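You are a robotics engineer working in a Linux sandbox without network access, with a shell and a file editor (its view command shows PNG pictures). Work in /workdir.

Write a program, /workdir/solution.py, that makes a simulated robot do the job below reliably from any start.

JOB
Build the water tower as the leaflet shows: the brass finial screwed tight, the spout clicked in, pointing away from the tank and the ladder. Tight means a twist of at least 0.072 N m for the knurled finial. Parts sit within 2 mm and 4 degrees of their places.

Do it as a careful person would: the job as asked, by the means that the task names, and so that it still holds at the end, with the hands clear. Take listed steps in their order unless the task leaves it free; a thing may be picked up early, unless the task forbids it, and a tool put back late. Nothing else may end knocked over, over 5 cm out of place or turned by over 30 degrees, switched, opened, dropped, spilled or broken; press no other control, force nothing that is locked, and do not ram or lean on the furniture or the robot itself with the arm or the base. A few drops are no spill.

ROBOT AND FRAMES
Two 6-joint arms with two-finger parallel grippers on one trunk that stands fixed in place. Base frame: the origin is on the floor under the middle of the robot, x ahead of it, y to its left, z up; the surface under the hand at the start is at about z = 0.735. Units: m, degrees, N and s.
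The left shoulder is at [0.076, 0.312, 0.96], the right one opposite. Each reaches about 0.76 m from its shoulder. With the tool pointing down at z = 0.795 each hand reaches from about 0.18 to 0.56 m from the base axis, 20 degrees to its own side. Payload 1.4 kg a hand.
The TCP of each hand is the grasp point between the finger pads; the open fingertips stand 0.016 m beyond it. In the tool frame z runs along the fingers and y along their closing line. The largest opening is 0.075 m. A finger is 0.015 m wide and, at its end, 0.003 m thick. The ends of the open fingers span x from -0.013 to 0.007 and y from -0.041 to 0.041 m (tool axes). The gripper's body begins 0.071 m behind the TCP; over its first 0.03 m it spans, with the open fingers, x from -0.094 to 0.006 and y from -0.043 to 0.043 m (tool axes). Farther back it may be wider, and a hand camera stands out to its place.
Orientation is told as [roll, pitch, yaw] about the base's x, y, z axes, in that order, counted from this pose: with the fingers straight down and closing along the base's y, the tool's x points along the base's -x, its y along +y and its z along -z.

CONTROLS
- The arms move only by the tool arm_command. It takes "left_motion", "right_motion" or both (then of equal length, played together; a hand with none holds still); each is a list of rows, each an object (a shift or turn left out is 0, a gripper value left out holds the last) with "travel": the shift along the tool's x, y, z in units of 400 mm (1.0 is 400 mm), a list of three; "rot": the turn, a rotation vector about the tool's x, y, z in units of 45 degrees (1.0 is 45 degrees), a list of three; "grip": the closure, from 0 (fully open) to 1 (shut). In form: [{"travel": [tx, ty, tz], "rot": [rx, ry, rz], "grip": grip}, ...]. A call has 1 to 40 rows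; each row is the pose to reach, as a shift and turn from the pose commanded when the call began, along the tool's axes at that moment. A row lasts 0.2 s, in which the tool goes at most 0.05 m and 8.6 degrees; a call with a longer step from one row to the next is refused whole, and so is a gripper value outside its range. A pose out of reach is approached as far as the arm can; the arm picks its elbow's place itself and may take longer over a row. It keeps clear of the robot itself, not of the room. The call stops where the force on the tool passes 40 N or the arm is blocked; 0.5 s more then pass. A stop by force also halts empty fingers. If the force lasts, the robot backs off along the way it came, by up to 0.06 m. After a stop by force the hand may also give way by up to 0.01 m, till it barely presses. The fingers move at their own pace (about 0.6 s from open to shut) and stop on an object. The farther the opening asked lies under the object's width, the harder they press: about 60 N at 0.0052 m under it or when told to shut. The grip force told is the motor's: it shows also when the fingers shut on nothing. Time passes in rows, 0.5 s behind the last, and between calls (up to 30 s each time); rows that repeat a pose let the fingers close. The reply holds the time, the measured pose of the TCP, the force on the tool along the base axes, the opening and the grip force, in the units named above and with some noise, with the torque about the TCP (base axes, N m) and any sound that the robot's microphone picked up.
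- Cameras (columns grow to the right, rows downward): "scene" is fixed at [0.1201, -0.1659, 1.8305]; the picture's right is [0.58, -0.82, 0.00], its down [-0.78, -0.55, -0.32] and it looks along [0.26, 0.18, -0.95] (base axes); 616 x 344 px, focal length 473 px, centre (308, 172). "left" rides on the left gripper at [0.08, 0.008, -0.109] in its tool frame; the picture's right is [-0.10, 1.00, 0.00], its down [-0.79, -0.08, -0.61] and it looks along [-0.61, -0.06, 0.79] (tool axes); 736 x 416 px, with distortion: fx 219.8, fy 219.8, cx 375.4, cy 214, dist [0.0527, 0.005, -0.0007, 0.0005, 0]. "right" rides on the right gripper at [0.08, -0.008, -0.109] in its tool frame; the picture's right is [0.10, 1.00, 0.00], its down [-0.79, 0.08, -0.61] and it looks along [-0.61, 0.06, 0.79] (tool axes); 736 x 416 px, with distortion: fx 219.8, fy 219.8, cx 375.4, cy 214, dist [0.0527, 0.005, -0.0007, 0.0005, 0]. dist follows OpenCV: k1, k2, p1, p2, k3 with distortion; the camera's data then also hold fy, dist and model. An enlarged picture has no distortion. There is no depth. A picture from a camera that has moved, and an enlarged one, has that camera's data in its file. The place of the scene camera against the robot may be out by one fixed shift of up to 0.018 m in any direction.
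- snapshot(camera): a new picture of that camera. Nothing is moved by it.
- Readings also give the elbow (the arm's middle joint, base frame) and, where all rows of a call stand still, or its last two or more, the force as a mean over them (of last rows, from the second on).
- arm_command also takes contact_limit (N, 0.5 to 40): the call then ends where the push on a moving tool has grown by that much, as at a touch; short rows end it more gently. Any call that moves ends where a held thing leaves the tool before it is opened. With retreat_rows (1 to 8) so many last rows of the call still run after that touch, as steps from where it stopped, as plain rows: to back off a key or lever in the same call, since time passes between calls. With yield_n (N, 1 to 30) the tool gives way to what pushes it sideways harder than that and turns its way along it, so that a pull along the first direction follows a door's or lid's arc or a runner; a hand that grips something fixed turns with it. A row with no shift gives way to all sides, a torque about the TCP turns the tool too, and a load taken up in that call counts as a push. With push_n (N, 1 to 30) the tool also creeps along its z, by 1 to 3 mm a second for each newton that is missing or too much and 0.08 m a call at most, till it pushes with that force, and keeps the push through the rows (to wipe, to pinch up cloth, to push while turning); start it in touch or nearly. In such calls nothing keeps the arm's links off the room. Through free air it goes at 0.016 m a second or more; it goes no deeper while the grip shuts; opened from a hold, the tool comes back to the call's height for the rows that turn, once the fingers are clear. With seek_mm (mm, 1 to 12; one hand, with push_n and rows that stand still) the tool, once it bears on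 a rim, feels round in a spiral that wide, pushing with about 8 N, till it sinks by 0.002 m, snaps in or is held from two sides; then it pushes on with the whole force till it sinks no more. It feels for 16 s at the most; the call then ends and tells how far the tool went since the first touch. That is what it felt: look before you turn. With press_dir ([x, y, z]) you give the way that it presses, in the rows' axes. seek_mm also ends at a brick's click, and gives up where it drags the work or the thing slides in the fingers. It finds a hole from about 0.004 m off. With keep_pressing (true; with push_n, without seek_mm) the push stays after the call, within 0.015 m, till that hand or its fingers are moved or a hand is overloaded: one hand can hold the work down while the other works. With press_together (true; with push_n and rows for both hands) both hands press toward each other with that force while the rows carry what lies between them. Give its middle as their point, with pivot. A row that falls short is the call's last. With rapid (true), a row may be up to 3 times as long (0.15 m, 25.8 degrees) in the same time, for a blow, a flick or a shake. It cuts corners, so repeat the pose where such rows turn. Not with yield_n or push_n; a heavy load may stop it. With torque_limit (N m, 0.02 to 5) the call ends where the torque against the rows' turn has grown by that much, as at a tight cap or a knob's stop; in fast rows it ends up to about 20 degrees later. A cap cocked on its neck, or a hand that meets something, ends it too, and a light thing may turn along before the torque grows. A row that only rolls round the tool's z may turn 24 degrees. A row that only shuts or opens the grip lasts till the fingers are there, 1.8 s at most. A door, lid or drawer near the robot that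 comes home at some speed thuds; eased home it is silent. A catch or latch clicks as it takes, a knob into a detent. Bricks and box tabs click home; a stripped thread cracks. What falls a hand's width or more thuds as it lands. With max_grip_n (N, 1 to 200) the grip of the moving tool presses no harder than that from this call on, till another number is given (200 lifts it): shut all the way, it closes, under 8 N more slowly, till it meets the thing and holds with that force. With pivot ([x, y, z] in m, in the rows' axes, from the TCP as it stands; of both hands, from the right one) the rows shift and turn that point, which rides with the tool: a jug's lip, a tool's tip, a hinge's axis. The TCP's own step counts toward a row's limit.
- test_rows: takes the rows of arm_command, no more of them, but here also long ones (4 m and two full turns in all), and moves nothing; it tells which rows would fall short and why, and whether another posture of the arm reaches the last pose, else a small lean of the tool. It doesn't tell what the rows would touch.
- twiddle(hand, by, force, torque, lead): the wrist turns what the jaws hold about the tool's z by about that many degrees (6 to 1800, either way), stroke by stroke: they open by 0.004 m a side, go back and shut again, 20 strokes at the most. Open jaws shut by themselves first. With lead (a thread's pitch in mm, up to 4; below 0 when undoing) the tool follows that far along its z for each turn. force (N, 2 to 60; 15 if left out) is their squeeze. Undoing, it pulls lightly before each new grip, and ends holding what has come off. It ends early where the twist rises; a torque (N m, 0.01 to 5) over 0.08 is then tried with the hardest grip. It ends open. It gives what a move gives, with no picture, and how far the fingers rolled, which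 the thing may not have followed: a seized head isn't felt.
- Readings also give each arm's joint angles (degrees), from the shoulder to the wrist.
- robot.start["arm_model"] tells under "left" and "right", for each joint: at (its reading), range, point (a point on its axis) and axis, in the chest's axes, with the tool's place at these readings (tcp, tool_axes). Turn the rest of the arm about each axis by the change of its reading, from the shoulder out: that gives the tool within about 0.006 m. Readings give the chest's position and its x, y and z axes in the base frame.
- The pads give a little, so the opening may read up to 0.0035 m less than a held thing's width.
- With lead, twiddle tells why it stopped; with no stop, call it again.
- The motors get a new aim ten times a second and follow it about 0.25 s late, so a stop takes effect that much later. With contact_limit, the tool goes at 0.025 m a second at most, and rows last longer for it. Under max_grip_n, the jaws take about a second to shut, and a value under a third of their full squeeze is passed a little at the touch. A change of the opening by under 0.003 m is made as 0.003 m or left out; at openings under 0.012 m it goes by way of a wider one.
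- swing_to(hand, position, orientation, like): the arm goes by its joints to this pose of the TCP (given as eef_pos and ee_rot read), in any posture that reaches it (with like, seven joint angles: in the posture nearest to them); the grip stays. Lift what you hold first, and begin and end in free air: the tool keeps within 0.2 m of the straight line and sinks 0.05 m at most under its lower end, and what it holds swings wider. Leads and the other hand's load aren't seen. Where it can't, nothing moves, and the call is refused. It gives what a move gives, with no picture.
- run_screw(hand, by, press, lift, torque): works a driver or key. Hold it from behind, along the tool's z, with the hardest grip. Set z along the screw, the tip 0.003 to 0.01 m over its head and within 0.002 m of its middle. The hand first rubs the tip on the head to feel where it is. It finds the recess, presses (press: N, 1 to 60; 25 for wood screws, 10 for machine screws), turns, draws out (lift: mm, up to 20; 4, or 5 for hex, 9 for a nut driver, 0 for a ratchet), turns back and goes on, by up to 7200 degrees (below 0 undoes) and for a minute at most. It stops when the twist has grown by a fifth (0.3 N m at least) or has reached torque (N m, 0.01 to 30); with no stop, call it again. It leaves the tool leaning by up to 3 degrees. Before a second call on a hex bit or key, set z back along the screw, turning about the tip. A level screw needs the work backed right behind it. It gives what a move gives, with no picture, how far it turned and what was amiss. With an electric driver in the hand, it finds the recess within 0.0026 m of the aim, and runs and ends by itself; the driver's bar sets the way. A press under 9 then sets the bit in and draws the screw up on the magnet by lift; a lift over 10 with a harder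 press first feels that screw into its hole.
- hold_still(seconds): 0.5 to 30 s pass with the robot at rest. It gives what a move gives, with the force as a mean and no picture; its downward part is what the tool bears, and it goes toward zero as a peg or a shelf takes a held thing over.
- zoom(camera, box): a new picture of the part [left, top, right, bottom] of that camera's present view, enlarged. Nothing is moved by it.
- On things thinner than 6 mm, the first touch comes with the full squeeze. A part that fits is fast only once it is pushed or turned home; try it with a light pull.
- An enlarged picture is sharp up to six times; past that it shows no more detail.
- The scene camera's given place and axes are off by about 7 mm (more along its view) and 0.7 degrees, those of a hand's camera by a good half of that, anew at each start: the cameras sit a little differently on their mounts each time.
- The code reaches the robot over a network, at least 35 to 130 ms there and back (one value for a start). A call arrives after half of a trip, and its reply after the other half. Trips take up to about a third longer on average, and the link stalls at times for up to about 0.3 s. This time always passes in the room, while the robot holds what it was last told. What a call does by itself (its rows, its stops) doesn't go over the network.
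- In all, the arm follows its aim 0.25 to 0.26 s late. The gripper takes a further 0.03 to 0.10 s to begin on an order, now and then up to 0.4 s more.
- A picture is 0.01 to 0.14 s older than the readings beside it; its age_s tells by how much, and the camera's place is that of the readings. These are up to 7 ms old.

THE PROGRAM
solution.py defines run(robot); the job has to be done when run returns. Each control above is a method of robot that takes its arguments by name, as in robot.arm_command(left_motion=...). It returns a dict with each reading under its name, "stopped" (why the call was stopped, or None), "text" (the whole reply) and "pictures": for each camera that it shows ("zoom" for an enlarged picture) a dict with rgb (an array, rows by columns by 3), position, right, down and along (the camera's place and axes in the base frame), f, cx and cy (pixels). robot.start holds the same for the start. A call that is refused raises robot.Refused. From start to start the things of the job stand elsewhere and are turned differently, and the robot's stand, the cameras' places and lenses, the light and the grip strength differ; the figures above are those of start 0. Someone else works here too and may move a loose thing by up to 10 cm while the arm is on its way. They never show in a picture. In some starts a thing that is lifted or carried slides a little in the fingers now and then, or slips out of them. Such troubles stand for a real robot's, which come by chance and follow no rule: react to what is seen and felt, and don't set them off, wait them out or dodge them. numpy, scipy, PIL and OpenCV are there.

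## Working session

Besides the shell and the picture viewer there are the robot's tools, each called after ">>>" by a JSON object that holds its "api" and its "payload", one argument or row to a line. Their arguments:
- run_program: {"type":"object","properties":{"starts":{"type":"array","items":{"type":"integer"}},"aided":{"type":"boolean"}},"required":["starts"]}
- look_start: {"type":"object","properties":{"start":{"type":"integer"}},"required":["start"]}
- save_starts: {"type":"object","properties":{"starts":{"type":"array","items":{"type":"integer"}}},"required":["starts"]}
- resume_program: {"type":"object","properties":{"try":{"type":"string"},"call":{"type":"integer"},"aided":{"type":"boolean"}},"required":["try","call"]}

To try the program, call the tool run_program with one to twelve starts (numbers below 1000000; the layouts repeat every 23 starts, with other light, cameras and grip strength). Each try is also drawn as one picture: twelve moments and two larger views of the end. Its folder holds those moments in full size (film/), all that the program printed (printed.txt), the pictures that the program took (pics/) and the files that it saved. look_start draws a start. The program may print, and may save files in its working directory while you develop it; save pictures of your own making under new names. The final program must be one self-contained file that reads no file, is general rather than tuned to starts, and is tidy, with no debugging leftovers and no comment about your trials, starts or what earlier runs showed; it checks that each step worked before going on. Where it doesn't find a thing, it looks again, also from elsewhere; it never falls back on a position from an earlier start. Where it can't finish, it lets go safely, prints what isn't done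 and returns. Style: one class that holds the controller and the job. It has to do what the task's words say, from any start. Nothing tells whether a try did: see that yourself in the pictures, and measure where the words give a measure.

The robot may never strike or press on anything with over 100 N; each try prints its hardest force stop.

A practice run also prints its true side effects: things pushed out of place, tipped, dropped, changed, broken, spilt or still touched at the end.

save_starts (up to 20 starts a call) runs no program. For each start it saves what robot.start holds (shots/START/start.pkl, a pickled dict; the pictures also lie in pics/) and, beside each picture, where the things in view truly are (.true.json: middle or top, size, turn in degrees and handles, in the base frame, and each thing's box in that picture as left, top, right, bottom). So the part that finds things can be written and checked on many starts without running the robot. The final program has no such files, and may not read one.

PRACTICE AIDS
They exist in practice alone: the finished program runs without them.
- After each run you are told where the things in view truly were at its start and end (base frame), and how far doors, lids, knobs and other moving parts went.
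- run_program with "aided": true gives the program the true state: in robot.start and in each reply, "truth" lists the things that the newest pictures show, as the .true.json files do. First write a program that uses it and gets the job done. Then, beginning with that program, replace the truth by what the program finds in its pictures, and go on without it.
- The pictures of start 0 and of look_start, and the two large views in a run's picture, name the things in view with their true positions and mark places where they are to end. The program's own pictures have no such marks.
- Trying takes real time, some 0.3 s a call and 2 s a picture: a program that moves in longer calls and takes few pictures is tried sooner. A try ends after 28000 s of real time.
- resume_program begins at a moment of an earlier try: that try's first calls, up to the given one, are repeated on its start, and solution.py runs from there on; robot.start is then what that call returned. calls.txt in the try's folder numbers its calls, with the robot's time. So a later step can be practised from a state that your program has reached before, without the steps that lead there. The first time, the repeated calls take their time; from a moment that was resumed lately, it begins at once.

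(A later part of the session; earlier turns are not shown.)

```bash
cd /workdir && awk -F'[][]' '$2>=668' runs/029_start27/log.txt | cut -c1-220 | head -120
```

```text
[668] trim r n1 lag [ 1.3  0.7  1.   0.2 -0.7 -0.1] F [0.9 0.1 1.2] w24.2 tcp [ -1.2  -6.5 166.1]
[669] set_jaws r n4 lag [ 0.5 -0.3  0.8 -0.  -0.4  0.1] F [ 2.5 -0.1  4.1] w13.4 tcp [ -2.   -7.5 166. ]
[670] stroke r n36 lag [0. 0. 0. 0. 0. 0.] F [-5.2 -0.5 -1.3] w13.4 tcp [ -2.3  -6.9 166.2]
[671] set_jaws r n1 lag [ 0.6 -0.5  0.6 -0.  -0.2  0.2] F [-4.2 -1.2 -0.8] w24.4 tcp [ -1.7  -7.4 166.8]
[672] stroke r n1 lag [ 0.6 -0.7  0.2  0.  -0.3 -0.2] F [-6.6 -1.3 -0.7] w24.4 tcp [ -0.6  -7.2 166.7]
[672] STROKE z148.02 36 30.0 0.0
[673] screw r n6 lag [-0.4  0.4 -0.8  0.1  0.1  0.1] F [5.5 0.5 0.7] w24.4 tcp [ -3.2 -18.3 209.4]
[673] PLAN ladder right take az90/t50 (-55.0,300.0,0.0;t0.0,y0.0) w14 0.6s
[674] set_jaws r n1 lag [-0.5  0.2 -0.7  0.1  0.1  0.2] F [-1.6 -0.4 -1.3] w34.3 tcp [ -3.3 -18.4 209.5]
[675] travel r n19 lag [-1.6 -0.6  0.7  0.   0.1  0.5] F [-1.3 -2.3  1.4] w34.3 tcp [-56.6 266.7  85.6]
[677]   fit look 0.82/604 [ 1.   0.2  1.  -0.   0.4  0.2] sd [0.3 0.2 0.3 0.1 0.1 0.1]
[677]   fit refit 0.62/319 [-0.  -0.  -0.2  0.4 -0.2 -0.1] sd [0.  0.3 0.1 0.5 0.1 1.2]
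[678] trim r n2 lag [-2.1 -0.6 -0.  -0.2 -0.1  0.6] F [-3.8 -4.5  1.8] w34.3 tcp [-56.4 268.4  80.7]
[679] pick r n6 lag [-1.4  0.6  1.8  0.2  0.1  0.2] F [-3.7 -3.7  1.9] w34.3 tcp [-56.4 284.9  50.1]
[680] pick r n4 lag [-1.9 -0.6  0.6  0.1  0.3  0.3] F [-3.8 -3.   2.1] w34.3 tcp [-57.  290.1  36.3]
[681]   fit look 0.86/262 [-0.4  0.3  0.2 -0.1 -0.2 -0.2] sd [0.3 0.2 0.2 0.1 0.  0.1]
[681]   fit refit 0.76/319 [-0.   0.2  0.2  0.1  0.2  2. ] sd [0.  0.3 0.1 0.3 0.1 1.1]
[682] trim r n1 lag [-0.   0.6  1.3  0.1 -0.3 -0.3] F [-4.  -4.2  1.3] w34.3 tcp [-53.1 291.8  35.7]
[683] trim r n1 lag [ 0.8  1.1  1.6  0.1 -0.6 -0.2] F [-4.8 -3.1  1.9] w34.3 tcp [-53.4 291.7  35.4]
[684] trim r n1 lag [ 0.6  0.1  0.3  0.2 -0.3 -0.1] F [1.6 2.9 0. ] w34.3 tcp [-54.5 290.2  33.9]
[685] trim r n1 lag [ 0.2  1.5  1.   0.3 -0.3  0.1] F [-5.  -4.6  2.3] w34.3 tcp [-55.  292.1  35.2]
[686] set_jaws r n4 lag [ 0.7  1.   1.3  0.2 -0.4  0. ] F [1.3 1.7 1.4] w13.2 tcp [-54.5 291.6  35.5]
[687] pick r n4 lag [-0.2  0.3 -2.2  0.  -0.2  0. ] F [-1.6 -0.8 -1.7] w13.2 part (-55.9,299.1,12.8;t0.3,y2.0)
[688]   fit look 0.83/195 [ 1.  -0.3  1.4 -0.1 -0.1  0. ] sd [0.3 0.3 0.2 0.1 0.  0.1]
[688]   fit check_hold 0.70/293 [-0.  -0.6 -0.2 -0.4 -0.   0.3] sd [0.1 0.7 0.3 1.  0.2 0.3]
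[689] pick r n5 lag [-0.5  0.1 -3.2 -0.2  0.  -0.2] F [ 0.1  0.5 -2.2] w13.2 part (-55.5,283.9,43.5;t0.4,y1.8)
[689] PLAN ladder right put az90/t50 (0.0,-59.0,8.0;t0.0,y0.0) w14 0.0s
[690] travel r n25 lag [ 0.2 -1.2 -0.6 -0.6 -0.4  0.2] F [-0.2  0.   1.5] w13.2 part (0.4,-75.4,54.0;t0.7,y0.2)
[692]   fit look 0.73/686 [ 0.5 -0.4  0.3 -0.1 -0.1  0. ] sd [0.3 0.3 0.2 0.1 0.1 0.1]
[692]   fit check_hold 0.63/293 [ 0.1 -3.2  0.5 -0.6 -0.1 -0. ] sd [0.1 0.6 0.2 0.9 0.1 0.3]
[693] travel l n29 lag [-2.  -0.9  1.9  0.2  0.1 -0.5] F [-1.4  2.3  0.6] w75.0 tcp [-132.6  -18.7  129.3]
[694]   fit look 0.85/445 [-0.2 -0.5  0.   0.1 -0.   0. ] sd [0.3 0.4 0.4 0.1 0.1 0.1]
[695]   fit register 0.78/450 [-0.1  0.  -0.2 -0.  -0.2 -0.1] sd [0.4 0.5 0.3 0.1 0.1 0.2]
[696] set_down r n5 lag [-0.5 -0.5 -0.2 -0.1  0.1  0.1] F [-4.2  0.5  2.3] w13.2 part (-0.7,-59.6,22.8;t0.2,y0.1)
[697] lower r n1 lag [-0.5 -0.4 -0.1 -0.1  0.   0. ] F [0.6 0.1 1. ] w13.2 part (-0.6,-59.5,18.9;t0.1,y0.1)
[698]   fit register 0.74/285 [ 0.5 -1.2  0.4  0.1  0.   0.1] sd [0.1 0.2 0.1 0.1 0.1 0.1]
[698]   fit check_hold 0.61/303 [ 0.  -2.3  0.3 -0.7 -0.2 -0.1] sd [0.1 0.7 0.3 1.  0.1 0.3]
[699]   fit register 0.79/450 [ 0.2  0.3  0.1 -0.   0.  -0.1] sd [0.3 0.3 0.2 0.1 0.1 0.1]
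[699]   fit measure 0.72/209 [-0.2  0.5  0.1  0.7 -0.  -0. ] sd [0.2 0.1 0.1 0.1 0.  0. ]
[700] trim r n1 lag [-1.2 -0.1 -0.2 -0.1  0.1  0.1] F [-3.8  0.7  1.2] w13.2 part (-0.9,-58.8,18.9;t0.1,y0.0)
[701] trim r n1 lag [-0.3 -0.3 -0.5 -0.3  0.   0.1] F [-3.7  0.1  0.8] w13.2 part (0.7,-59.2,18.7;t0.2,y0.0)
[702] trim r n1 lag [ 0.1 -0.4 -0.5 -0.4 -0.   0. ] F [ 0.4 -0.3  0.4] w13.2 part (0.7,-59.3,18.8;t0.2,y0.0)
[703] trim r n1 lag [ 0.5 -0.7 -0.4 -0.5 -0.1  0. ] F [ 0.  -0.6 -1.1] w13.2 part (0.7,-59.4,19.1;t0.2,y0.0)
[704] bear r n29 lag [ 1.2  1.8  1.6  1.2 -0.4  0.1] F [ 5.2 -2.9  0.8] w13.2 part (-0.4,-58.5,8.7;t0.5,y0.1)
[705] has_sunk r n1 lag [ 0.   0.2  0.   0.1 -0.1  0. ] F [ 2.5 -2.8  0.6] w13.2 part (-0.3,-58.2,8.7;t0.6,y0.1)
[706]   fit check_hold 0.57/247 [ 0.1  0.5  2.6 -0.3 -0.2  0. ] sd [0.1 0.7 0.2 0.9 0.1 0.3]
[707] lower r n2 lag [ 0.1  0.1 -3.1 -0.1 -0.1  0. ] F [-0.7  0.4 -1.2] w13.2 part (-0.1,-58.1,15.8;t0.1,y0.1)
[708]   fit register 0.68/256 [ 0.   0.5  0.5  0.   0.  -0. ] sd [0.1 0.3 0.1 0.1 0.1 0.1]
[708]   fit check_hold 0.65/223 [-0.5  5.  10.3  7.3  0.1  0.2] sd [0.1 0.8 0.2 1.  0.1 0.3]
[709]   fit register 0.79/450 [ 0.4  0.2  0.2 -0.   0.   0. ] sd [0.3 0.3 0.2 0.1 0.1 0.1]
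[709]   fit measure 0.55/260 [ 0.3 -4.   2.  -8.6 -0.  -0. ] sd [0.3 0.1 0.1 0.1 0.  0. ]
[710] trim r n3 lag [ 0.1 -0.  -0.4 -0.3 -0.1 -0.1] F [-1.2  0.2  2.2] w13.2 part (-0.1,-59.0,22.4;t0.4,y-0.1)
[711] trim r n1 lag [-0.1  0.   1.7 -0.3 -0.1 -0.1] F [-3.2 -0.4  4. ] w13.2 part (-0.2,-58.9,22.1;t0.1,y-0.0)
[712] trim r n1 lag [-0.5  1.2  2.8  0.7 -0.   0.1] F [-4.2 -1.7  4.3] w13.2 part (-0.6,-57.4,21.5;t0.9,y0.2)
[713] trim r n1 lag [-0.7  2.   4.1  1.1  0.2  0.3] F [-2.8 -0.6  5.9] w13.2 part (-0.5,-57.3,21.3;t0.9,y0.2)
[714]   fit register 0.67/243 [-0.3 -0.2 -1.6 -0.1  0.1  0. ] sd [0.1 0.3 0.1 0.1 0.1 0.1]
[714]   fit check_hold 0.66/194 [-0.6  7.5 -4.7 15.2  0.8  0.3] sd [0.1 0.8 0.3 1.  0.1 0.3]
[715]   fit register 0.78/450 [ 0.   0.3  0.   0.   0.  -0.1] sd [0.3 0.3 0.2 0.1 0.1 0.1]
[715]   fit measure 0.27/277 [ 0.1 -2.4  1.5 -5.9 -0.   0. ] sd [0.2 0.1 0.1 0.1 0.  0. ]
[716] trim r n4 lag [-1.   8.9  6.1  3.8  0.4  0.1] F [ 3.  -5.3  2.2] w13.2 part (-0.3,-49.3,21.6;t4.3,y-0.2)
[717] trim r n2 lag [-1.  12.9  7.2  5.4  0.5  0.3] F [ 0.3 -1.   3.9] w13.2 part (-0.1,-51.2,21.1;t2.9,y0.1)
[718] trim r n2 lag [-1.1 15.   7.3  5.7  0.6  0.4] F [ 0.2 -0.8  3.6] w13.2 part (-0.2,-53.7,20.0;t1.5,y0.1)
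[719] trim r n1 lag [-1.1 16.4  7.1  5.9  0.5  0.2] F [ 1.  -1.   3.8] w13.2 part (-0.0,-55.5,19.1;t0.8,y-0.2)
[720]   fit register 0.72/225 [ 0.4 -1.3  0.6 -0.6 -0.1  0.1] sd [0.1 0.2 0.1 0.1 0.1 0.1]
[720]   fit check_hold 0.68/177 [ 0.  -0.6  6.5  3.3  0.2  0.1] sd [0.1 0.8 0.5 1.  0.1 0.3]
[721]   fit register 0.75/450 [ 0.4  0.7 -0.  -0.1  0.   0.1] sd [0.3 0.3 0.2 0.1 0.1 0.1]
[721]   fit measure 0.40/247 [-0.1 -2.2  4.1 -8.9  0.   0. ] sd [0.3 0.1 0.1 0.1 0.  0. ]
[722] trim r n3 lag [-1.5 19.3 11.7  7.4  0.8  0.3] F [-3.1 -1.4 10. ] w13.2 part (-0.6,-55.0,24.5;t1.9,y0.1)
[723] trim r n2 lag [-2.2 21.3 14.   8.1  0.8  0.4] F [ 0.9 -3.8 17.5] w13.2 part (-1.0,-55.5,23.1;t1.3,y0.1)
[724] trim r n1 lag [-2.9 23.1 15.7  8.6  1.1  0.5] F [-5.  -5.6 18.6] w13.2 part (-1.2,-55.8,22.5;t1.0,y0.1)
[725] trim r n1 lag [-3.4 24.7 17.1  9.1  1.2  0.5] F [-5.1 -5.9 23.1] w13.2 part (-1.1,-55.9,21.9;t0.9,y0.1)
[727] bear r n45 lag [ 0.2  7.8 13.8  4.2  0.1  0.3] F [-4.3 -8.8 22. ] w13.2 part (-1.7,-51.3,22.1;t3.7,y0.2)
[728] lower r n3 lag [ 0.7  7.8  5.1  3.9 -0.1  0.3] F [ 1.2 -7.   5.4] w13.2 part (-1.1,-51.4,24.7;t3.4,y0.1)
[729]   fit register 0.68/207 [-0.7  2.5  0.1  0.3  0.1  0.1] sd [0.1 0.3 0.2 0.1 0.1 0.1]
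[729]   fit check_hold 0.62/135 [-0.3  1.   1.6 -4.4 -0.2  0.1] sd [0.1 0.9 0.5 0.9 0.2 0.3]
[730]   fit register 0.73/450 [ 0.3  0.7  0.  -0.   0.   0.1] sd [0.3 0.3 0.2 0.1 0.1 0.1]
[730]   fit measure 0.40/223 [ 0.  -3.4  2.7 -4.3  0.   0. ] sd [0.3 0.1 0.1 0.1 0.  0. ]
[731] trim r n3 lag [0.6 9.9 9.6 3.  0.1 0.1] F [ 2.1 -1.5 13.1] w13.2 part (-0.2,-56.9,24.0;t1.0,y-0.2)
[732] trim r n2 lag [ 0.2 11.4 12.2  3.9  0.3 -0.1] F [-0.5 -1.6 17.4] w13.2 part (-0.4,-56.5,23.2;t0.6,y-0.3)
[733] trim r n1 lag [-0.2 12.4 14.   4.6  0.4 -0.2] F [-1.4 -2.1 21. ] w13.2 part (-0.6,-56.7,22.6;t0.9,y-0.3)
[734] trim r n1 lag [-0.5 13.5 15.6  5.3  0.5 -0.2] F [ 0.1 -3.  24.6] w13.2 part (-0.6,-56.7,22.2;t1.1,y-0.1)
[735]   fit register 0.76/196 [ 0.  -1.4 -3.1 -0.1  0.2 -0.1] sd [0.1 0.3 0.1 0.1 0.1 0.1]
[735]   fit check_hold 0.70/148 [-0.   3.4  1.2 13.9  0.5  0.2] sd [0.1 1.  0.4 1.2 0.2 0.3]
[736]   fit register 0.73/450 [ 0.3 -0.3 -0.2  0.1 -0.   0. ] sd [0.3 0.3 0.2 0.1 0.1 0.1]
[736]   fit measure 0.12/120 [ 0.5 -2.7  1.2  0.2  0.  -0. ] sd [0.3 0.1 0.2 0.5 0.  0. ]
[737] trim r n4 lag [-3.5 22.2 20.6 11.   1.6  0.6] F [ -5.1 -23.2  30.5] w13.2 part (-3.9,-47.4,26.6;t7.3,y0.8)
[738] trim r n3 lag [0. 0. 0. 0. 0. 0.] F [-2.5 -9.4 11. ] w13.2 part (-1.1,-47.2,34.3;t8.3,y0.5)
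[738] SETBACK ladder the right hand was stopped: stopped in row 2 (right hand): the force on the tool passed its limit at 45 N (the readings are from after the stop); the commanded pose is now the measured one ['advance'
[739] recover r n4 lag [ 0.8 -0.3 -7.7 -0.8 -0.  -0. ] F [ 1.4 -3.  -1. ] w13.2 part (-0.4,-47.8,38.4;t7.5,y0.5)
[739] PLAN ladder right put az75/t24 (-33.0,-210.0,0.0;t0.0,y165.0) w14 21.2s
[740] travel l n28 lag [2.3 1.8 1.8 0.6 0.1 0. ] F [2.  0.8 2.2] w75.0 tcp [-216.7  593.3  258.9]
[741] travel r n14 lag [-3.4  1.9 -3.9 -1.   0.8  0.1] F [ 3.3 -1.3 -1.2] w13.2 part (-38.6,-215.6,46.2;t1.3,y-14.9)
[743]   fit look 0.84/91 [ 2.5 -0.1 -2.6  0.5 -0.3  0.9] sd [0.6 0.8 0.5 0.1 0.1 0.1]
[743]   fit check_hold 0.67/158 [-0.6 -3.5  1.2  5.  -1.1 -0. ] sd [0.2 0.8 0.5 1.  0.2 0.3]
[743] PLAN ladder right put az-90/t19 (-12.0,-231.0,0.0;t0.0,y0.0) w14 22.8s
[745] travel r n33 lag [-1.4  0.7 -2.1 -0.8  0.4  0.5] F [ 1.8 -0.5  0.1] w13.2 part (-13.4,-224.9,48.8;t0.9,y-179.5)
[747]   fit look 0.30/132 [-1.6  0.4  1.8 -0.2  0.2 -0.1] sd [0.6 0.7 0.5 0.1 0.1 0.1]
[747]   fit check_hold 0.67/168 [-0.1  0.8 -3.7 -0.  -0.3  0. ] sd [0.1 0.9 0.6 1.  0.1 0.3]
[748] set_down r n4 lag [ 2.4 18.   6.4  5.9 -0.4  0.5] F [-1.4 -5.2 16.7] w13.2 part (-9.6,-210.9,20.4;t5.9,y-179.8)
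[749] lower r n3 lag [ 0.1 20.9 11.   7.2  0.1  0.6] F [-3.1 -6.8 28.3] w13.2 part (-12.1,-207.5,12.8;t7.2,y-179.8)
[750]   fit register 0.00/0 [0. 0. 0. 0. 0. 0.] sd [0.9 0.9 0.9 0.2 0.2 0.4]
[750]   fit check_hold 0.67/186 [-0.3  1.6  0.7 -2.1 -0.4  0.1] sd [0.1 0.7 0.7 0.8 0.1 0.3]
[751] trim r n8 lag [0. 0. 0. 0. 0. 0.] F [ 1.2 -0.6 18. ] w13.2 part (-9.1,-206.5,16.5;t7.9,y-179.8)
[751] SETBACK ladder the right hand was stopped: stopped in row 6 (right hand): the force on the tool passed its limit at 42 N (the readings are from after the stop); the commanded pose is now the measured one ['advance'
[752] recover r n4 lag [-1.9 -1.2 -9.  -0.4  0.5 -0.3] F [ 1.3 -0.1 -1.5] w13.2 part (-11.2,-207.9,19.8;t7.5,y180.0)
[752] PLAN ladder right put az-90/t19 (-12.0,-231.0,0.0;t0.0,y0.0) w14 13.5s
[753] travel r n7 lag [-3.8 -0.2 -9.7 -0.5  1.  -0.1] F [ 1.1 -0.8 -2.1] w13.2 part (-16.1,-225.7,41.3;t1.1,y179.9)
[755]   fit look 0.31/129 [-1.5  0.   1.7 -0.2  0.3 -0.1] sd [0.6 0.7 0.5 0.1 0.1 0.1]
[755]   fit check_hold 0.67/168 [-0.  -0.  -0.1 -0.2 -0.2  0.1] sd [0.1 0.9 0.6 1.  0.1 0.3]
[756] set_down r n5 lag [-3.6  1.   1.4 -0.6  1.  -0.1] F [-3.2  1.  15.5] w13.2 part (-16.0,-230.3,17.7;t1.1,y179.9)
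[757] lower r n3 lag [-6.9  0.1  7.7 -0.5  1.8  0.4] F [-2.9  3.5 27.9] w13.2 part (-19.4,-231.1,12.2;t1.9,y-179.6)
[758]   fit register 0.00/0 [0. 0. 0. 0. 0. 0.] sd [0.9 0.9 0.9 0.2 0.2 0.4]
[758]   fit check_hold 0.70/162 [-0.   0.2  0.2 -0.2 -0.3  0.1] sd [0.1 0.9 0.7 1.1 0.2 0.3]
[759] trim r n4 lag [0. 0. 0. 0. 0. 0.] F [-1.2  1.6 17.6] w13.2 part (-16.2,-231.3,17.1;t1.3,y-179.1)
[759] SETBACK ladder the right hand was stopped: stopped in row 4 (right hand): the force on the tool passed its limit at 42 N (the readings are from after the stop); the commanded pose is now the measured one ['advance'
[760] recover r n4 lag [-3.5 -0.9 -8.5  0.2  0.9 -0.3] F [-0.6 -0.4 -2. ] w13.2 part (-20.0,-232.1,20.8;t2.1,y-179.3)
[760] PLAN ladder right put az-90/t19 (-12.0,-231.0,0.0;t0.0,y0.0) w14 13.1s
[761] travel r n7 lag [-3.5 -1.  -9.4  0.   1.2  0. ] F [ 0.2 -0.2 -2. ] w13.2 part (-15.9,-226.3,41.4;t1.2,y-180.0)
[763]   fit look 0.33/129 [-2.   0.2  2.3 -0.1  0.1 -0.1] sd [0.6 0.7 0.5 0.1 0.1 0.1]
[763]   fit check_hold 0.67/183 [-0.1  0.1 -3.7  0.8 -0.3  0. ] sd [0.1 0.8 0.7 0.9 0.1 0.3]
```

View /workdir/runs/029_start27/film.png

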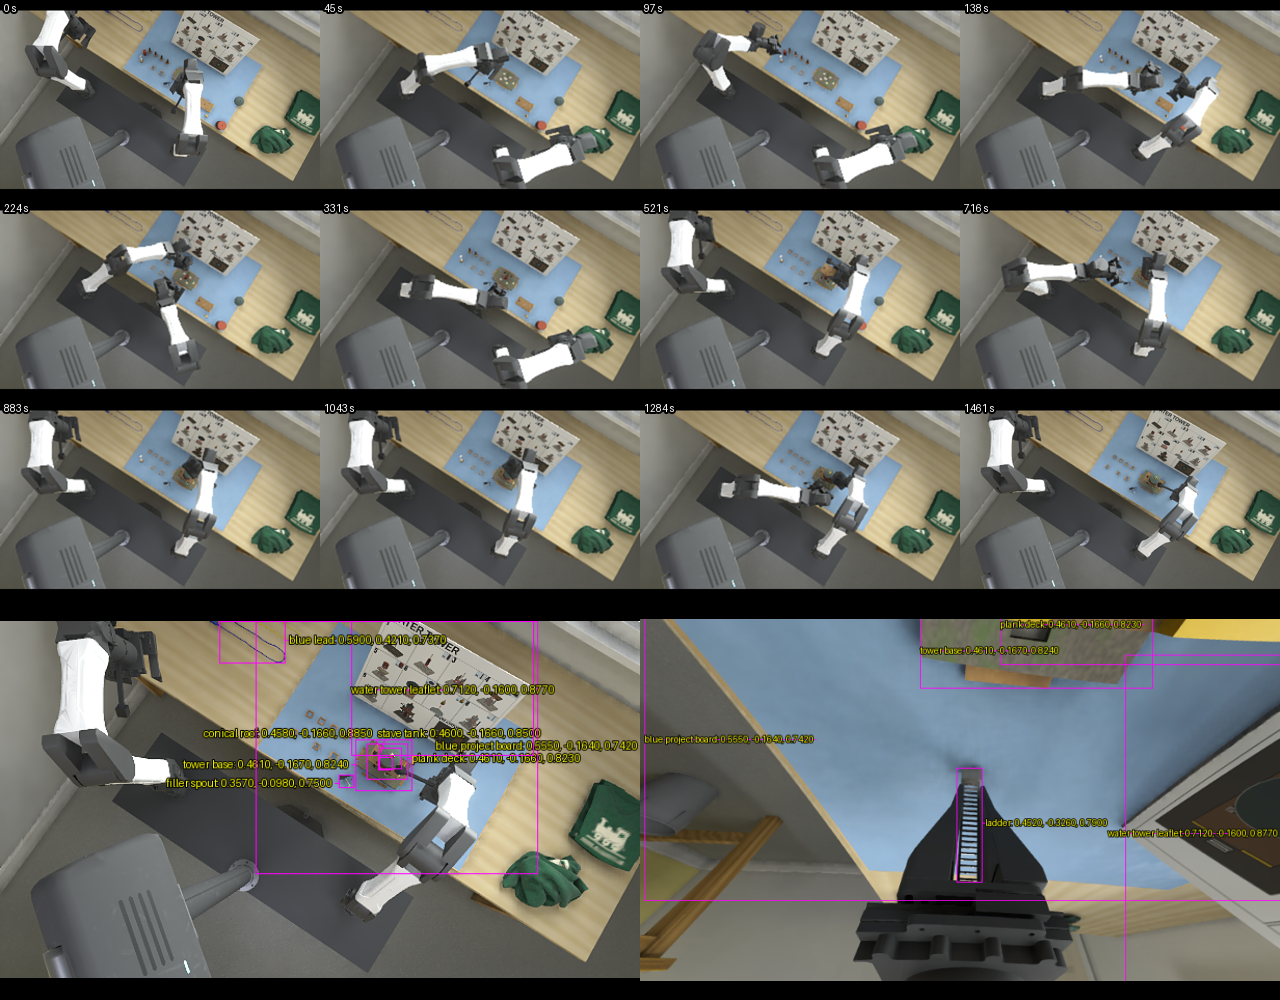

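```bash
cd /workdir && ls runs/029_start27/fits | awk -F_ '$1>=688 && $1<=715' | tr '\n' ' '; cd runs/029_start27/fits; python3 /workdir/mont.py cols=2 0698*check* 0699*measure* 0706*check* 0708*check* 0709*measure* 0714*check*; cat /workdir/mont.py
```

```text
0688_257_check_hold.jpg 0692_258_check_hold.jpg 0695_259_register.jpg 0698_260_register.jpg 0698_261_check_hold.jpg 0699_262_register.jpg 0699_263_measure.jpg 0706_264_check_hold.jpg 0708_265_register.jpg 0708_266_check_hold.jpg 0709_267_register.jpg 0709_268_measure.jpg 0714_269_register.jpg 0714_270_check_hold.jpg 0715_271_register.jpg 0715_272_measure.jpg import cv2, glob, numpy as np, sys
def mont(fs,cols=2,out='/workdir/view/a.png',scale=1.0,gamma=1.0):
    ims=[cv2.imread(f) if isinstance(f,str) else f for f in fs]
    if scale!=1: ims=[cv2.resize(i,None,fx=scale,fy=scale,interpolation=cv2.INTER_AREA if scale<1 else cv2.INTER_CUBIC) for i in ims]
    H=max(i.shape[0] for i in ims);W=max(i.shape[1] for i in ims)
    ims=[cv2.copyMakeBorder(i,0,H-i.shape[0],0,W-i.shape[1],0) for i in ims]
    for i,f in zip(ims,fs):
        if isinstance(f,str): cv2.putText(i,f.split('/')[-1][:-4],(3,14),0,0.5,(0,255,255),1)
    while len(ims)%cols: ims.append(ims[0]*0)
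    im=np.vstack([np.hstack(ims[k:k+cols]) for k in range(0,len(ims),cols)])
    if gamma!=1: im=(255*(im/255.)**gamma).astype(np.uint8)
    cv2.imwrite(out,im)
if __name__=='__main__':
    a=sys.argv[1:]; kw={}
    while a and '=' in a[0]:
        k,v=a.pop(0).split('='); kw[k]=v if k=='out' else eval(v)
    mont(a,**kw)
```

```bash
cd /workdir/runs/029_start27/fits; python3 /workdir/mont.py cols=2 0698*check* 0699*measure* 0706*check* 0708*check* 0709*measure* 0714*check*
```

```text
(no output)
```

View /workdir/view/a.png

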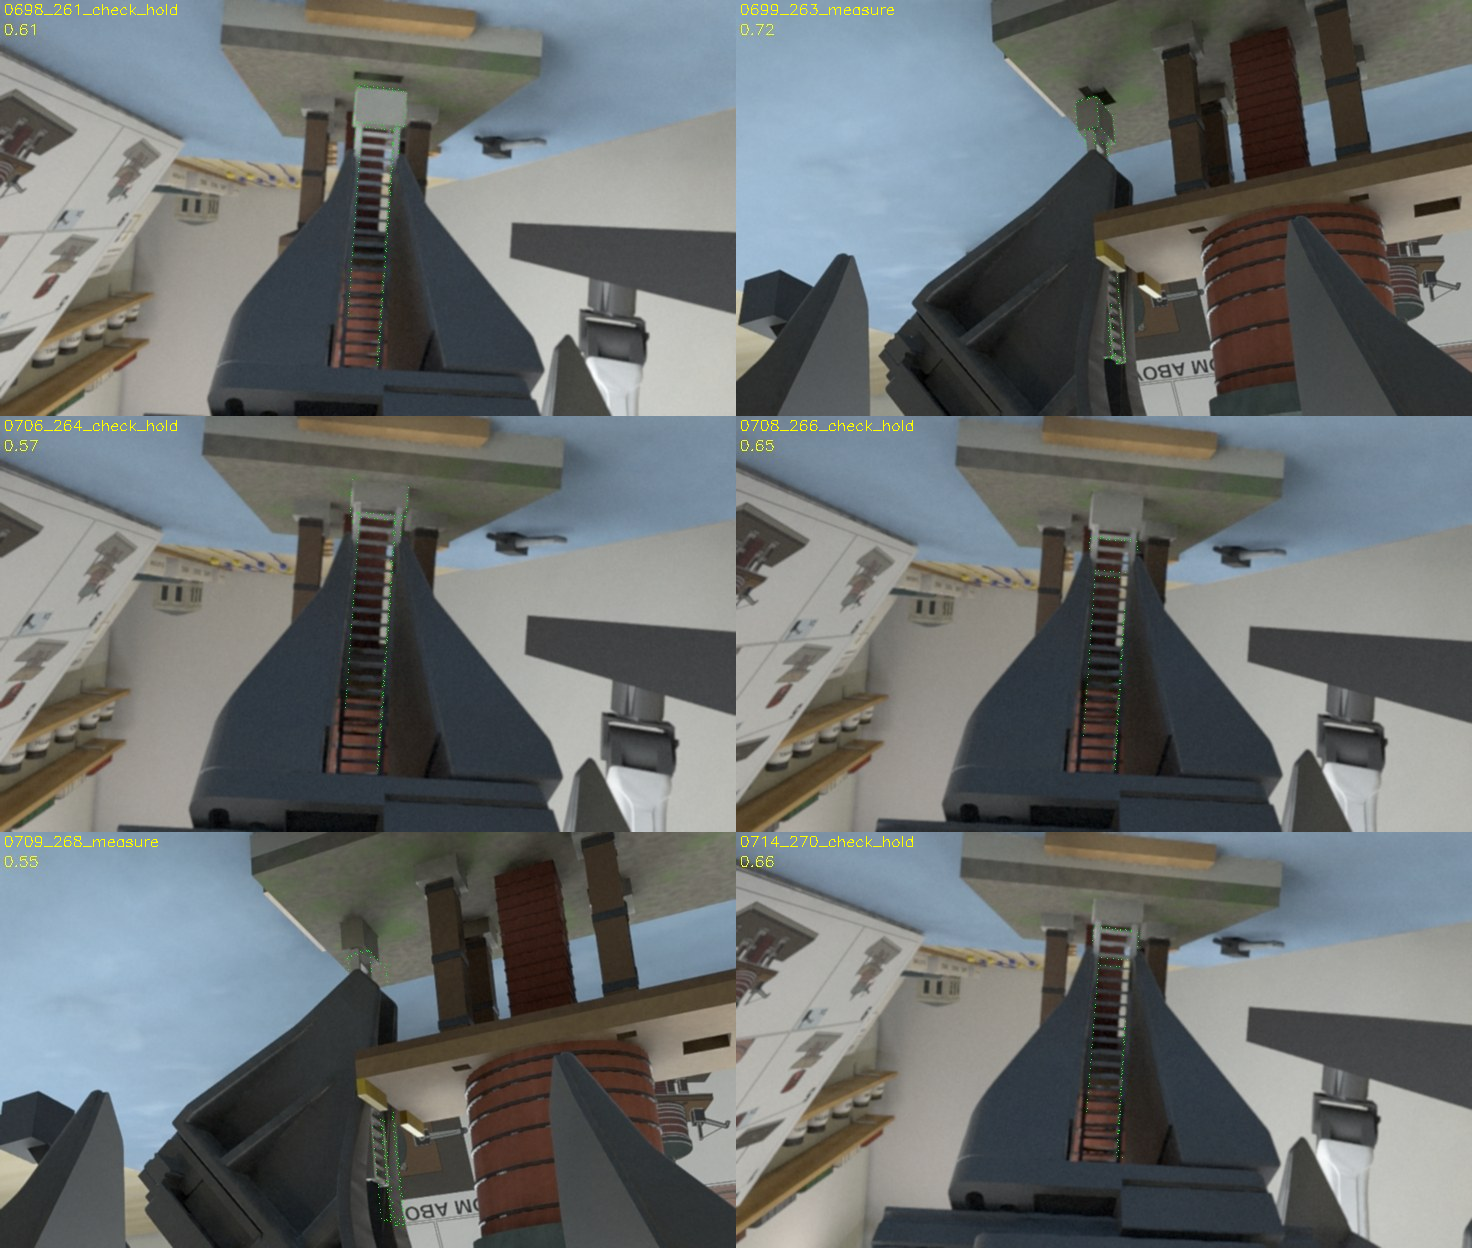

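```bash
cd /workdir && awk -F'[][]' '$2>=696' runs/029_start30/log.txt | cut -c1-200 | head -70; head -20 runs/029_start30/printed.txt | cut -c1-250;  ls runs/029_start30/fits | awk -F_ '$1>=699' | tr '\n' ' '; ls runs/029_start30/pics | tail -30 | tr '\n' ' '
```

```text
[696] set_jaws r n1 lag [ 0.4  0.4  0.8  0.  -0.1  0.2] F [-0.7  0.3  1.4] w24.1 tcp [  0.3  -5.6 167.7]
[697] stroke r n2 lag [-0.   0.   0.9  0.1 -0.2  0.3] F [0.8 0.6 0.5] w24.1 tcp [  1.   -6.4 167.5]
[697] STROKE z148.18 36 30.0 3.9
[698] screw r n6 lag [-0.   0.2 -2.1 -0.2  0.2  0.2] F [-1.7  0.3 -1. ] w24.1 tcp [  2.9 -17.7 208.9]
[698] PLAN ladder right take az90/t50 (-55.0,300.0,0.0;t0.0,y0.0) w14 1.5s
[699] set_jaws r n1 lag [-0.4  0.6 -0.8 -0.2  0.1  0.5] F [-2.1  0.2 -2.1] w34.0 tcp [  2.5 -17.3 210.2]
[700] travel r n17 lag [-4.  -0.6  2.1  0.1 -0.1  0.8] F [0.4 0.  1.4] w34.0 tcp [-59.  266.9  87. ]
[702]   fit look 0.83/590 [-2.1  1.5  0.8 -0.2  0.1 -0.1] sd [0.4 0.2 0.3 0.1 0.1 0.1]
[702]   fit refit 0.85/318 [ 0.  -0.4  0.2  0.6  0.1  1.1] sd [0.  0.4 0.1 0.5 0.1 1. ]
[703] trim r n3 lag [-1.8  0.6  1.3 -0.  -0.3  0.2] F [-3.7 -5.1 -0.2] w34.0 tcp [-53.7 269.2  81.5]
[704] pick r n6 lag [-2.5  0.   1.1  0.   0.1  0.3] F [-2.4 -4.   1.2] w34.0 tcp [-57.2 284.   49.6]
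[705] pick r n4 lag [-2.5  0.9  1.5  0.2 -0.   0.6] F [-3.5 -6.6  1.2] w34.0 tcp [-57.4 291.3  37.5]
[706]   fit look 0.95/260 [-0.6  0.3 -0.  -0.  -0.1 -0.1] sd [0.3 0.2 0.2 0.1 0.  0.1]
[706]   fit refit 0.81/319 [ 0.  -0.  -0.1 -0.3  0.   1.3] sd [0.  0.5 0.2 0.3 0.1 0.9]
[707] trim r n2 lag [-2.5  1.1  1.4  0.5  0.1 -0. ] F [-4.7 -6.4  1.5] w34.0 tcp [-54.9 290.5  35. ]
[708] set_jaws r n4 lag [-1.1  0.6  0.6  0.3 -0.2  0.2] F [ 0.5  1.3 -0.4] w13.2 tcp [-53.5 290.   34.2]
[709] pick r n4 lag [-1.1 -0.  -3.2  0.2 -0.1  0.2] F [ 2.1  4.4 -1.7] w13.2 part (-53.9,298.5,11.4;t0.0,y1.8)
[710]   fit look 0.94/192 [ 2.2 -0.6  1.8 -0.1 -0.1  0. ] sd [0.3 0.3 0.2 0.1 0.  0.1]
[710]   fit check_hold 0.67/311 [  0.6 -14.9   3.8   6.7   0.4   0.3] sd [0.1 0.6 0.3 0.9 0.1 0.3]
[711] pick r n5 lag [-0.9  1.4 -1.5 -0.2  0.1  0. ] F [ 3.9  6.5 -1.9] w13.2 part (-52.8,274.0,49.9;t6.4,y1.7)
[711] PLAN ladder right put az-45/t44 (-9.0,-231.0,0.0;t0.0,y45.0) w14 12.1s
[712] travel r n30 lag [-0.2  1.1 -2.1  0.2  0.5  0.7] F [ 0.3  1.1 -2.3] w13.2 part (-18.7,-220.7,46.5;t0.6,y-134.3)
[714]   fit look 1.00/113 [-0.1 -0.1 -0.1 -0.1 -0.3 -0.2] sd [0.8 0.8 0.6 0.1 0.1 0.1]
[714]   fit check_hold 0.73/313 [-0.3  0.4 -0.1  0.6  0.4  0.3] sd [0.5 0.4 0.3 0.7 0.8 0.3]
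[715] set_down r n5 lag [ 0.   0.4  0.1 -0.   0.1  0.2] F [-2.6 -0.6  2.2] w13.2 part (-9.1,-230.5,16.2;t0.1,y-134.8)
[716] lower r n4 lag [ 0.7  0.   0.8 -0.  -0.1  0.2] F [-3.9  0.2  5. ] w13.2 part (-8.3,-230.9,4.8;t0.1,y-134.8)
[717]   fit register 0.00/0 [0. 0. 0. 0. 0. 0.] sd [0.9 0.9 0.9 0.2 0.2 0.4]
[717]   fit check_hold 0.71/307 [ 0.8 -0.7 -0.4 -1.5 -1.6  0.3] sd [0.5 0.5 0.3 0.8 0.9 0.3]
[718] trim r n1 lag [ 1.2 -0.1  1.9 -0.1 -0.2  0.4] F [-2.2  2.3  8. ] w13.2 part (-8.4,-231.1,4.3;t0.2,y-134.8)
[719] trim r n1 lag [ 1.9 -0.3  2.7 -0.6 -0.2  0.3] F [-7.4  1.3 10.5] w13.2 part (-8.1,-231.4,4.2;t0.6,y-135.0)
[720] trim r n1 lag [ 2.5 -0.5  3.1 -1.  -0.3  0.3] F [-3.9  1.1 11.9] w13.2 part (-8.0,-231.6,4.0;t0.6,y-135.0)
[721] trim r n1 lag [ 2.8 -1.1  3.9 -0.9 -0.6  0.2] F [-4.8  3.1 10.5] w13.2 part (-8.1,-231.7,4.1;t0.4,y-135.0)
[722] lower r n2 lag [ 2.9 -1.3  5.2 -1.1 -0.6  0.2] F [-6.2  1.2 15.4] w13.2 part (-8.0,-231.9,3.6;t0.5,y-135.1)
[723] set_jaws r n1 lag [ 1.  -1.1  0.9 -0.7 -0.1  0.3] F [-0.3 -0.3  2.1] w21.2 tcp [  -6.4 -235.2   28.9]
[724] release r n4 lag [ 1.2  0.7 -1.4  0.1  0.2  0.5] F [ 1.6  0.6 -2.5] w21.2 tcp [  -7.3 -230.7   45.7]
[725] release r n4 lag [ 1.6  1.4 -2.   0.2  0.2  0.5] F [-0.4 -1.3 -1.3] w21.2 tcp [ -14.8 -222.    72.9]
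[726]   fit register 0.00/0 [0. 0. 0. 0. 0. 0.] sd [0.9 0.9 0.9 0.2 0.2 0.4]
[726]   fit refit 0.27/319 [-0.4 -2.  12.5  2.8 -2.2  2.7] sd [0.4 0.4 0.2 0.6 0.6 0.9]
[727]   fit look 1.00/64 [ 0.1  0.4 -0.3  0.1  0.   0.1] sd [0.8 0.8 0.6 0.1 0.1 0.1]
[728]   fit identify 0.72/140 [-4.1  0.6 -3.3 -2.4  6.8  3.8] sd [2.7 1.4 0.4 0.7 0.7 4.6]
[728]   fit identify 0.72/141 [-5.1 -1.9 -3.2  0.3  5.8 -2.5] sd [2.5 1.2 0.4 0.7 0.6 4.4]
[728]   fit identify 0.71/141 [-4.4 -0.1 -3.3 -0.   6.  -0.3] sd [2.6 1.5 0.4 0.7 0.6 4.5]
[728]   fit identify 0.65/132 [-7.3 -2.2 -5.1 -1.7  5.3  4.1] sd [2.6 1.5 0.4 0.5 0.7 3.1]
[728]   fit identify 0.73/138 [-7.2 -1.2 -5.3 -2.8  7.3  3.7] sd [2.6 1.2 0.4 0.7 0.6 4.5]
[728] PLAN none ladder
[728] PLAN none ladder
[728] DISLODGE (563.7,-446.3,2.2;t93.1,y162.4)
[728] SETBACK ladder the fingers find no room round the ladder ['advance', 'dislodge', 'dislodge']
[728] PLAN none ladder
[728] PLAN none ladder
[728] DISLODGE (563.7,-446.3,2.2;t93.1,y162.4)
[728] SETBACK ladder the fingers find no room round the ladder ['advance', 'dislodge', 'dislodge']
[728] PLAN none ladder
[728] PLAN none ladder
[728] DISLODGE (563.7,-446.3,2.2;t93.1,y162.4)
[728] SETBACK ladder the fingers find no room round the ladder ['advance', 'dislodge', 'dislodge']
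[728] PLAN none ladder
[728] PLAN none ladder
[728] DISLODGE (563.7,-446.3,2.2;t93.1,y162.4)
[728] SETBACK ladder the fingers find no room round the ladder ['advance', 'dislodge', 'dislodge']
[728] PLAN none ladder
[728] PLAN none ladder
[728] DISLODGE (563.7,-446.3,2.2;t93.1,y162.4)
[728] SETBACK ladder the fingers find no room round the ladder ['advance', 'dislodge', 'dislodge']
[728] PLAN none ladder
[728] PLAN none ladder
[728] DISLODGE (563.7,-446.3,2.2;t93.1,y162.4)
[728] SETBACK ladder the fingers find no room round the ladder ['advance', 'dislodge', 'dislodge']
[728] ladder Setback: the fingers find no room round the ladder
[728] ladder Setback: the fingers find no room round the ladder
[728] ladder Setback: the fingers find no room round the ladder
[728] ladder Setback: the fingers find no room round the ladder
[728] ladder Setback: the fingers find no room round the ladder
[728] ladder Traceback (most recent call last):
  File "<all>", line 2199, in advance
    self.dislodge(part)
    ~~~~~~~~~~~~~^^^^^^
  File "/workdir/debug.py", line 86, in dislodge
    def dislodge(s,part): say('DISLODGE',ps(part.pose)); super().dislodge(part)
                                                         ~~~~~~~~~~~~~~~~^^^^^^
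  File "<all>", line 2055, in dislodge
    raise RuntimeError(f"the fingers find no room round the {part.kind.name}")
RuntimeError: the fingers find no room round the ladder

During handling of the above exception, another exception occurred:

Traceback (most recent call last):
0702_290_refit.jpg 0706_291_refit.jpg 0710_292_check_hold.jpg 0714_293_check_hold.jpg 0717_294_register.jpg 0717_295_check_hold.jpg 0726_296_register.jpg 0726_297_refit.jpg 0728_298_identify.jpg 0728_299_identify.jpg 0728_300_identify.jpg 0728_301_identify.jpg 0728_302_identify.jpg 717_zoom.json 717_zoom.png 723_zoom.json 723_zoom.png 729_zoom.json 729_zoom.png 736_zoom.json 736_zoom.png 745_zoom.json 745_zoom.png 755_right.json 755_right.png 756_zoom.json 756_zoom.png 760_zoom.json 760_zoom.png 764_zoom.json 764_zoom.png 768_right.json 768_right.png 769_zoom.json 769_zoom.png 772_zoom.json 772_zoom.png 781_zoom.json 781_zoom.png 782_right.json 782_right.png 783_zoom.json 783_zoom.png 
```

```bash
cd /workdir/runs/029_start30; python3 /workdir/mont.py cols=2 fits/0710*check* fits/0714*check* fits/0717*check* fits/0726*refit* pics/782_right.png fits/0728_302*
```

```text
(no output)
```

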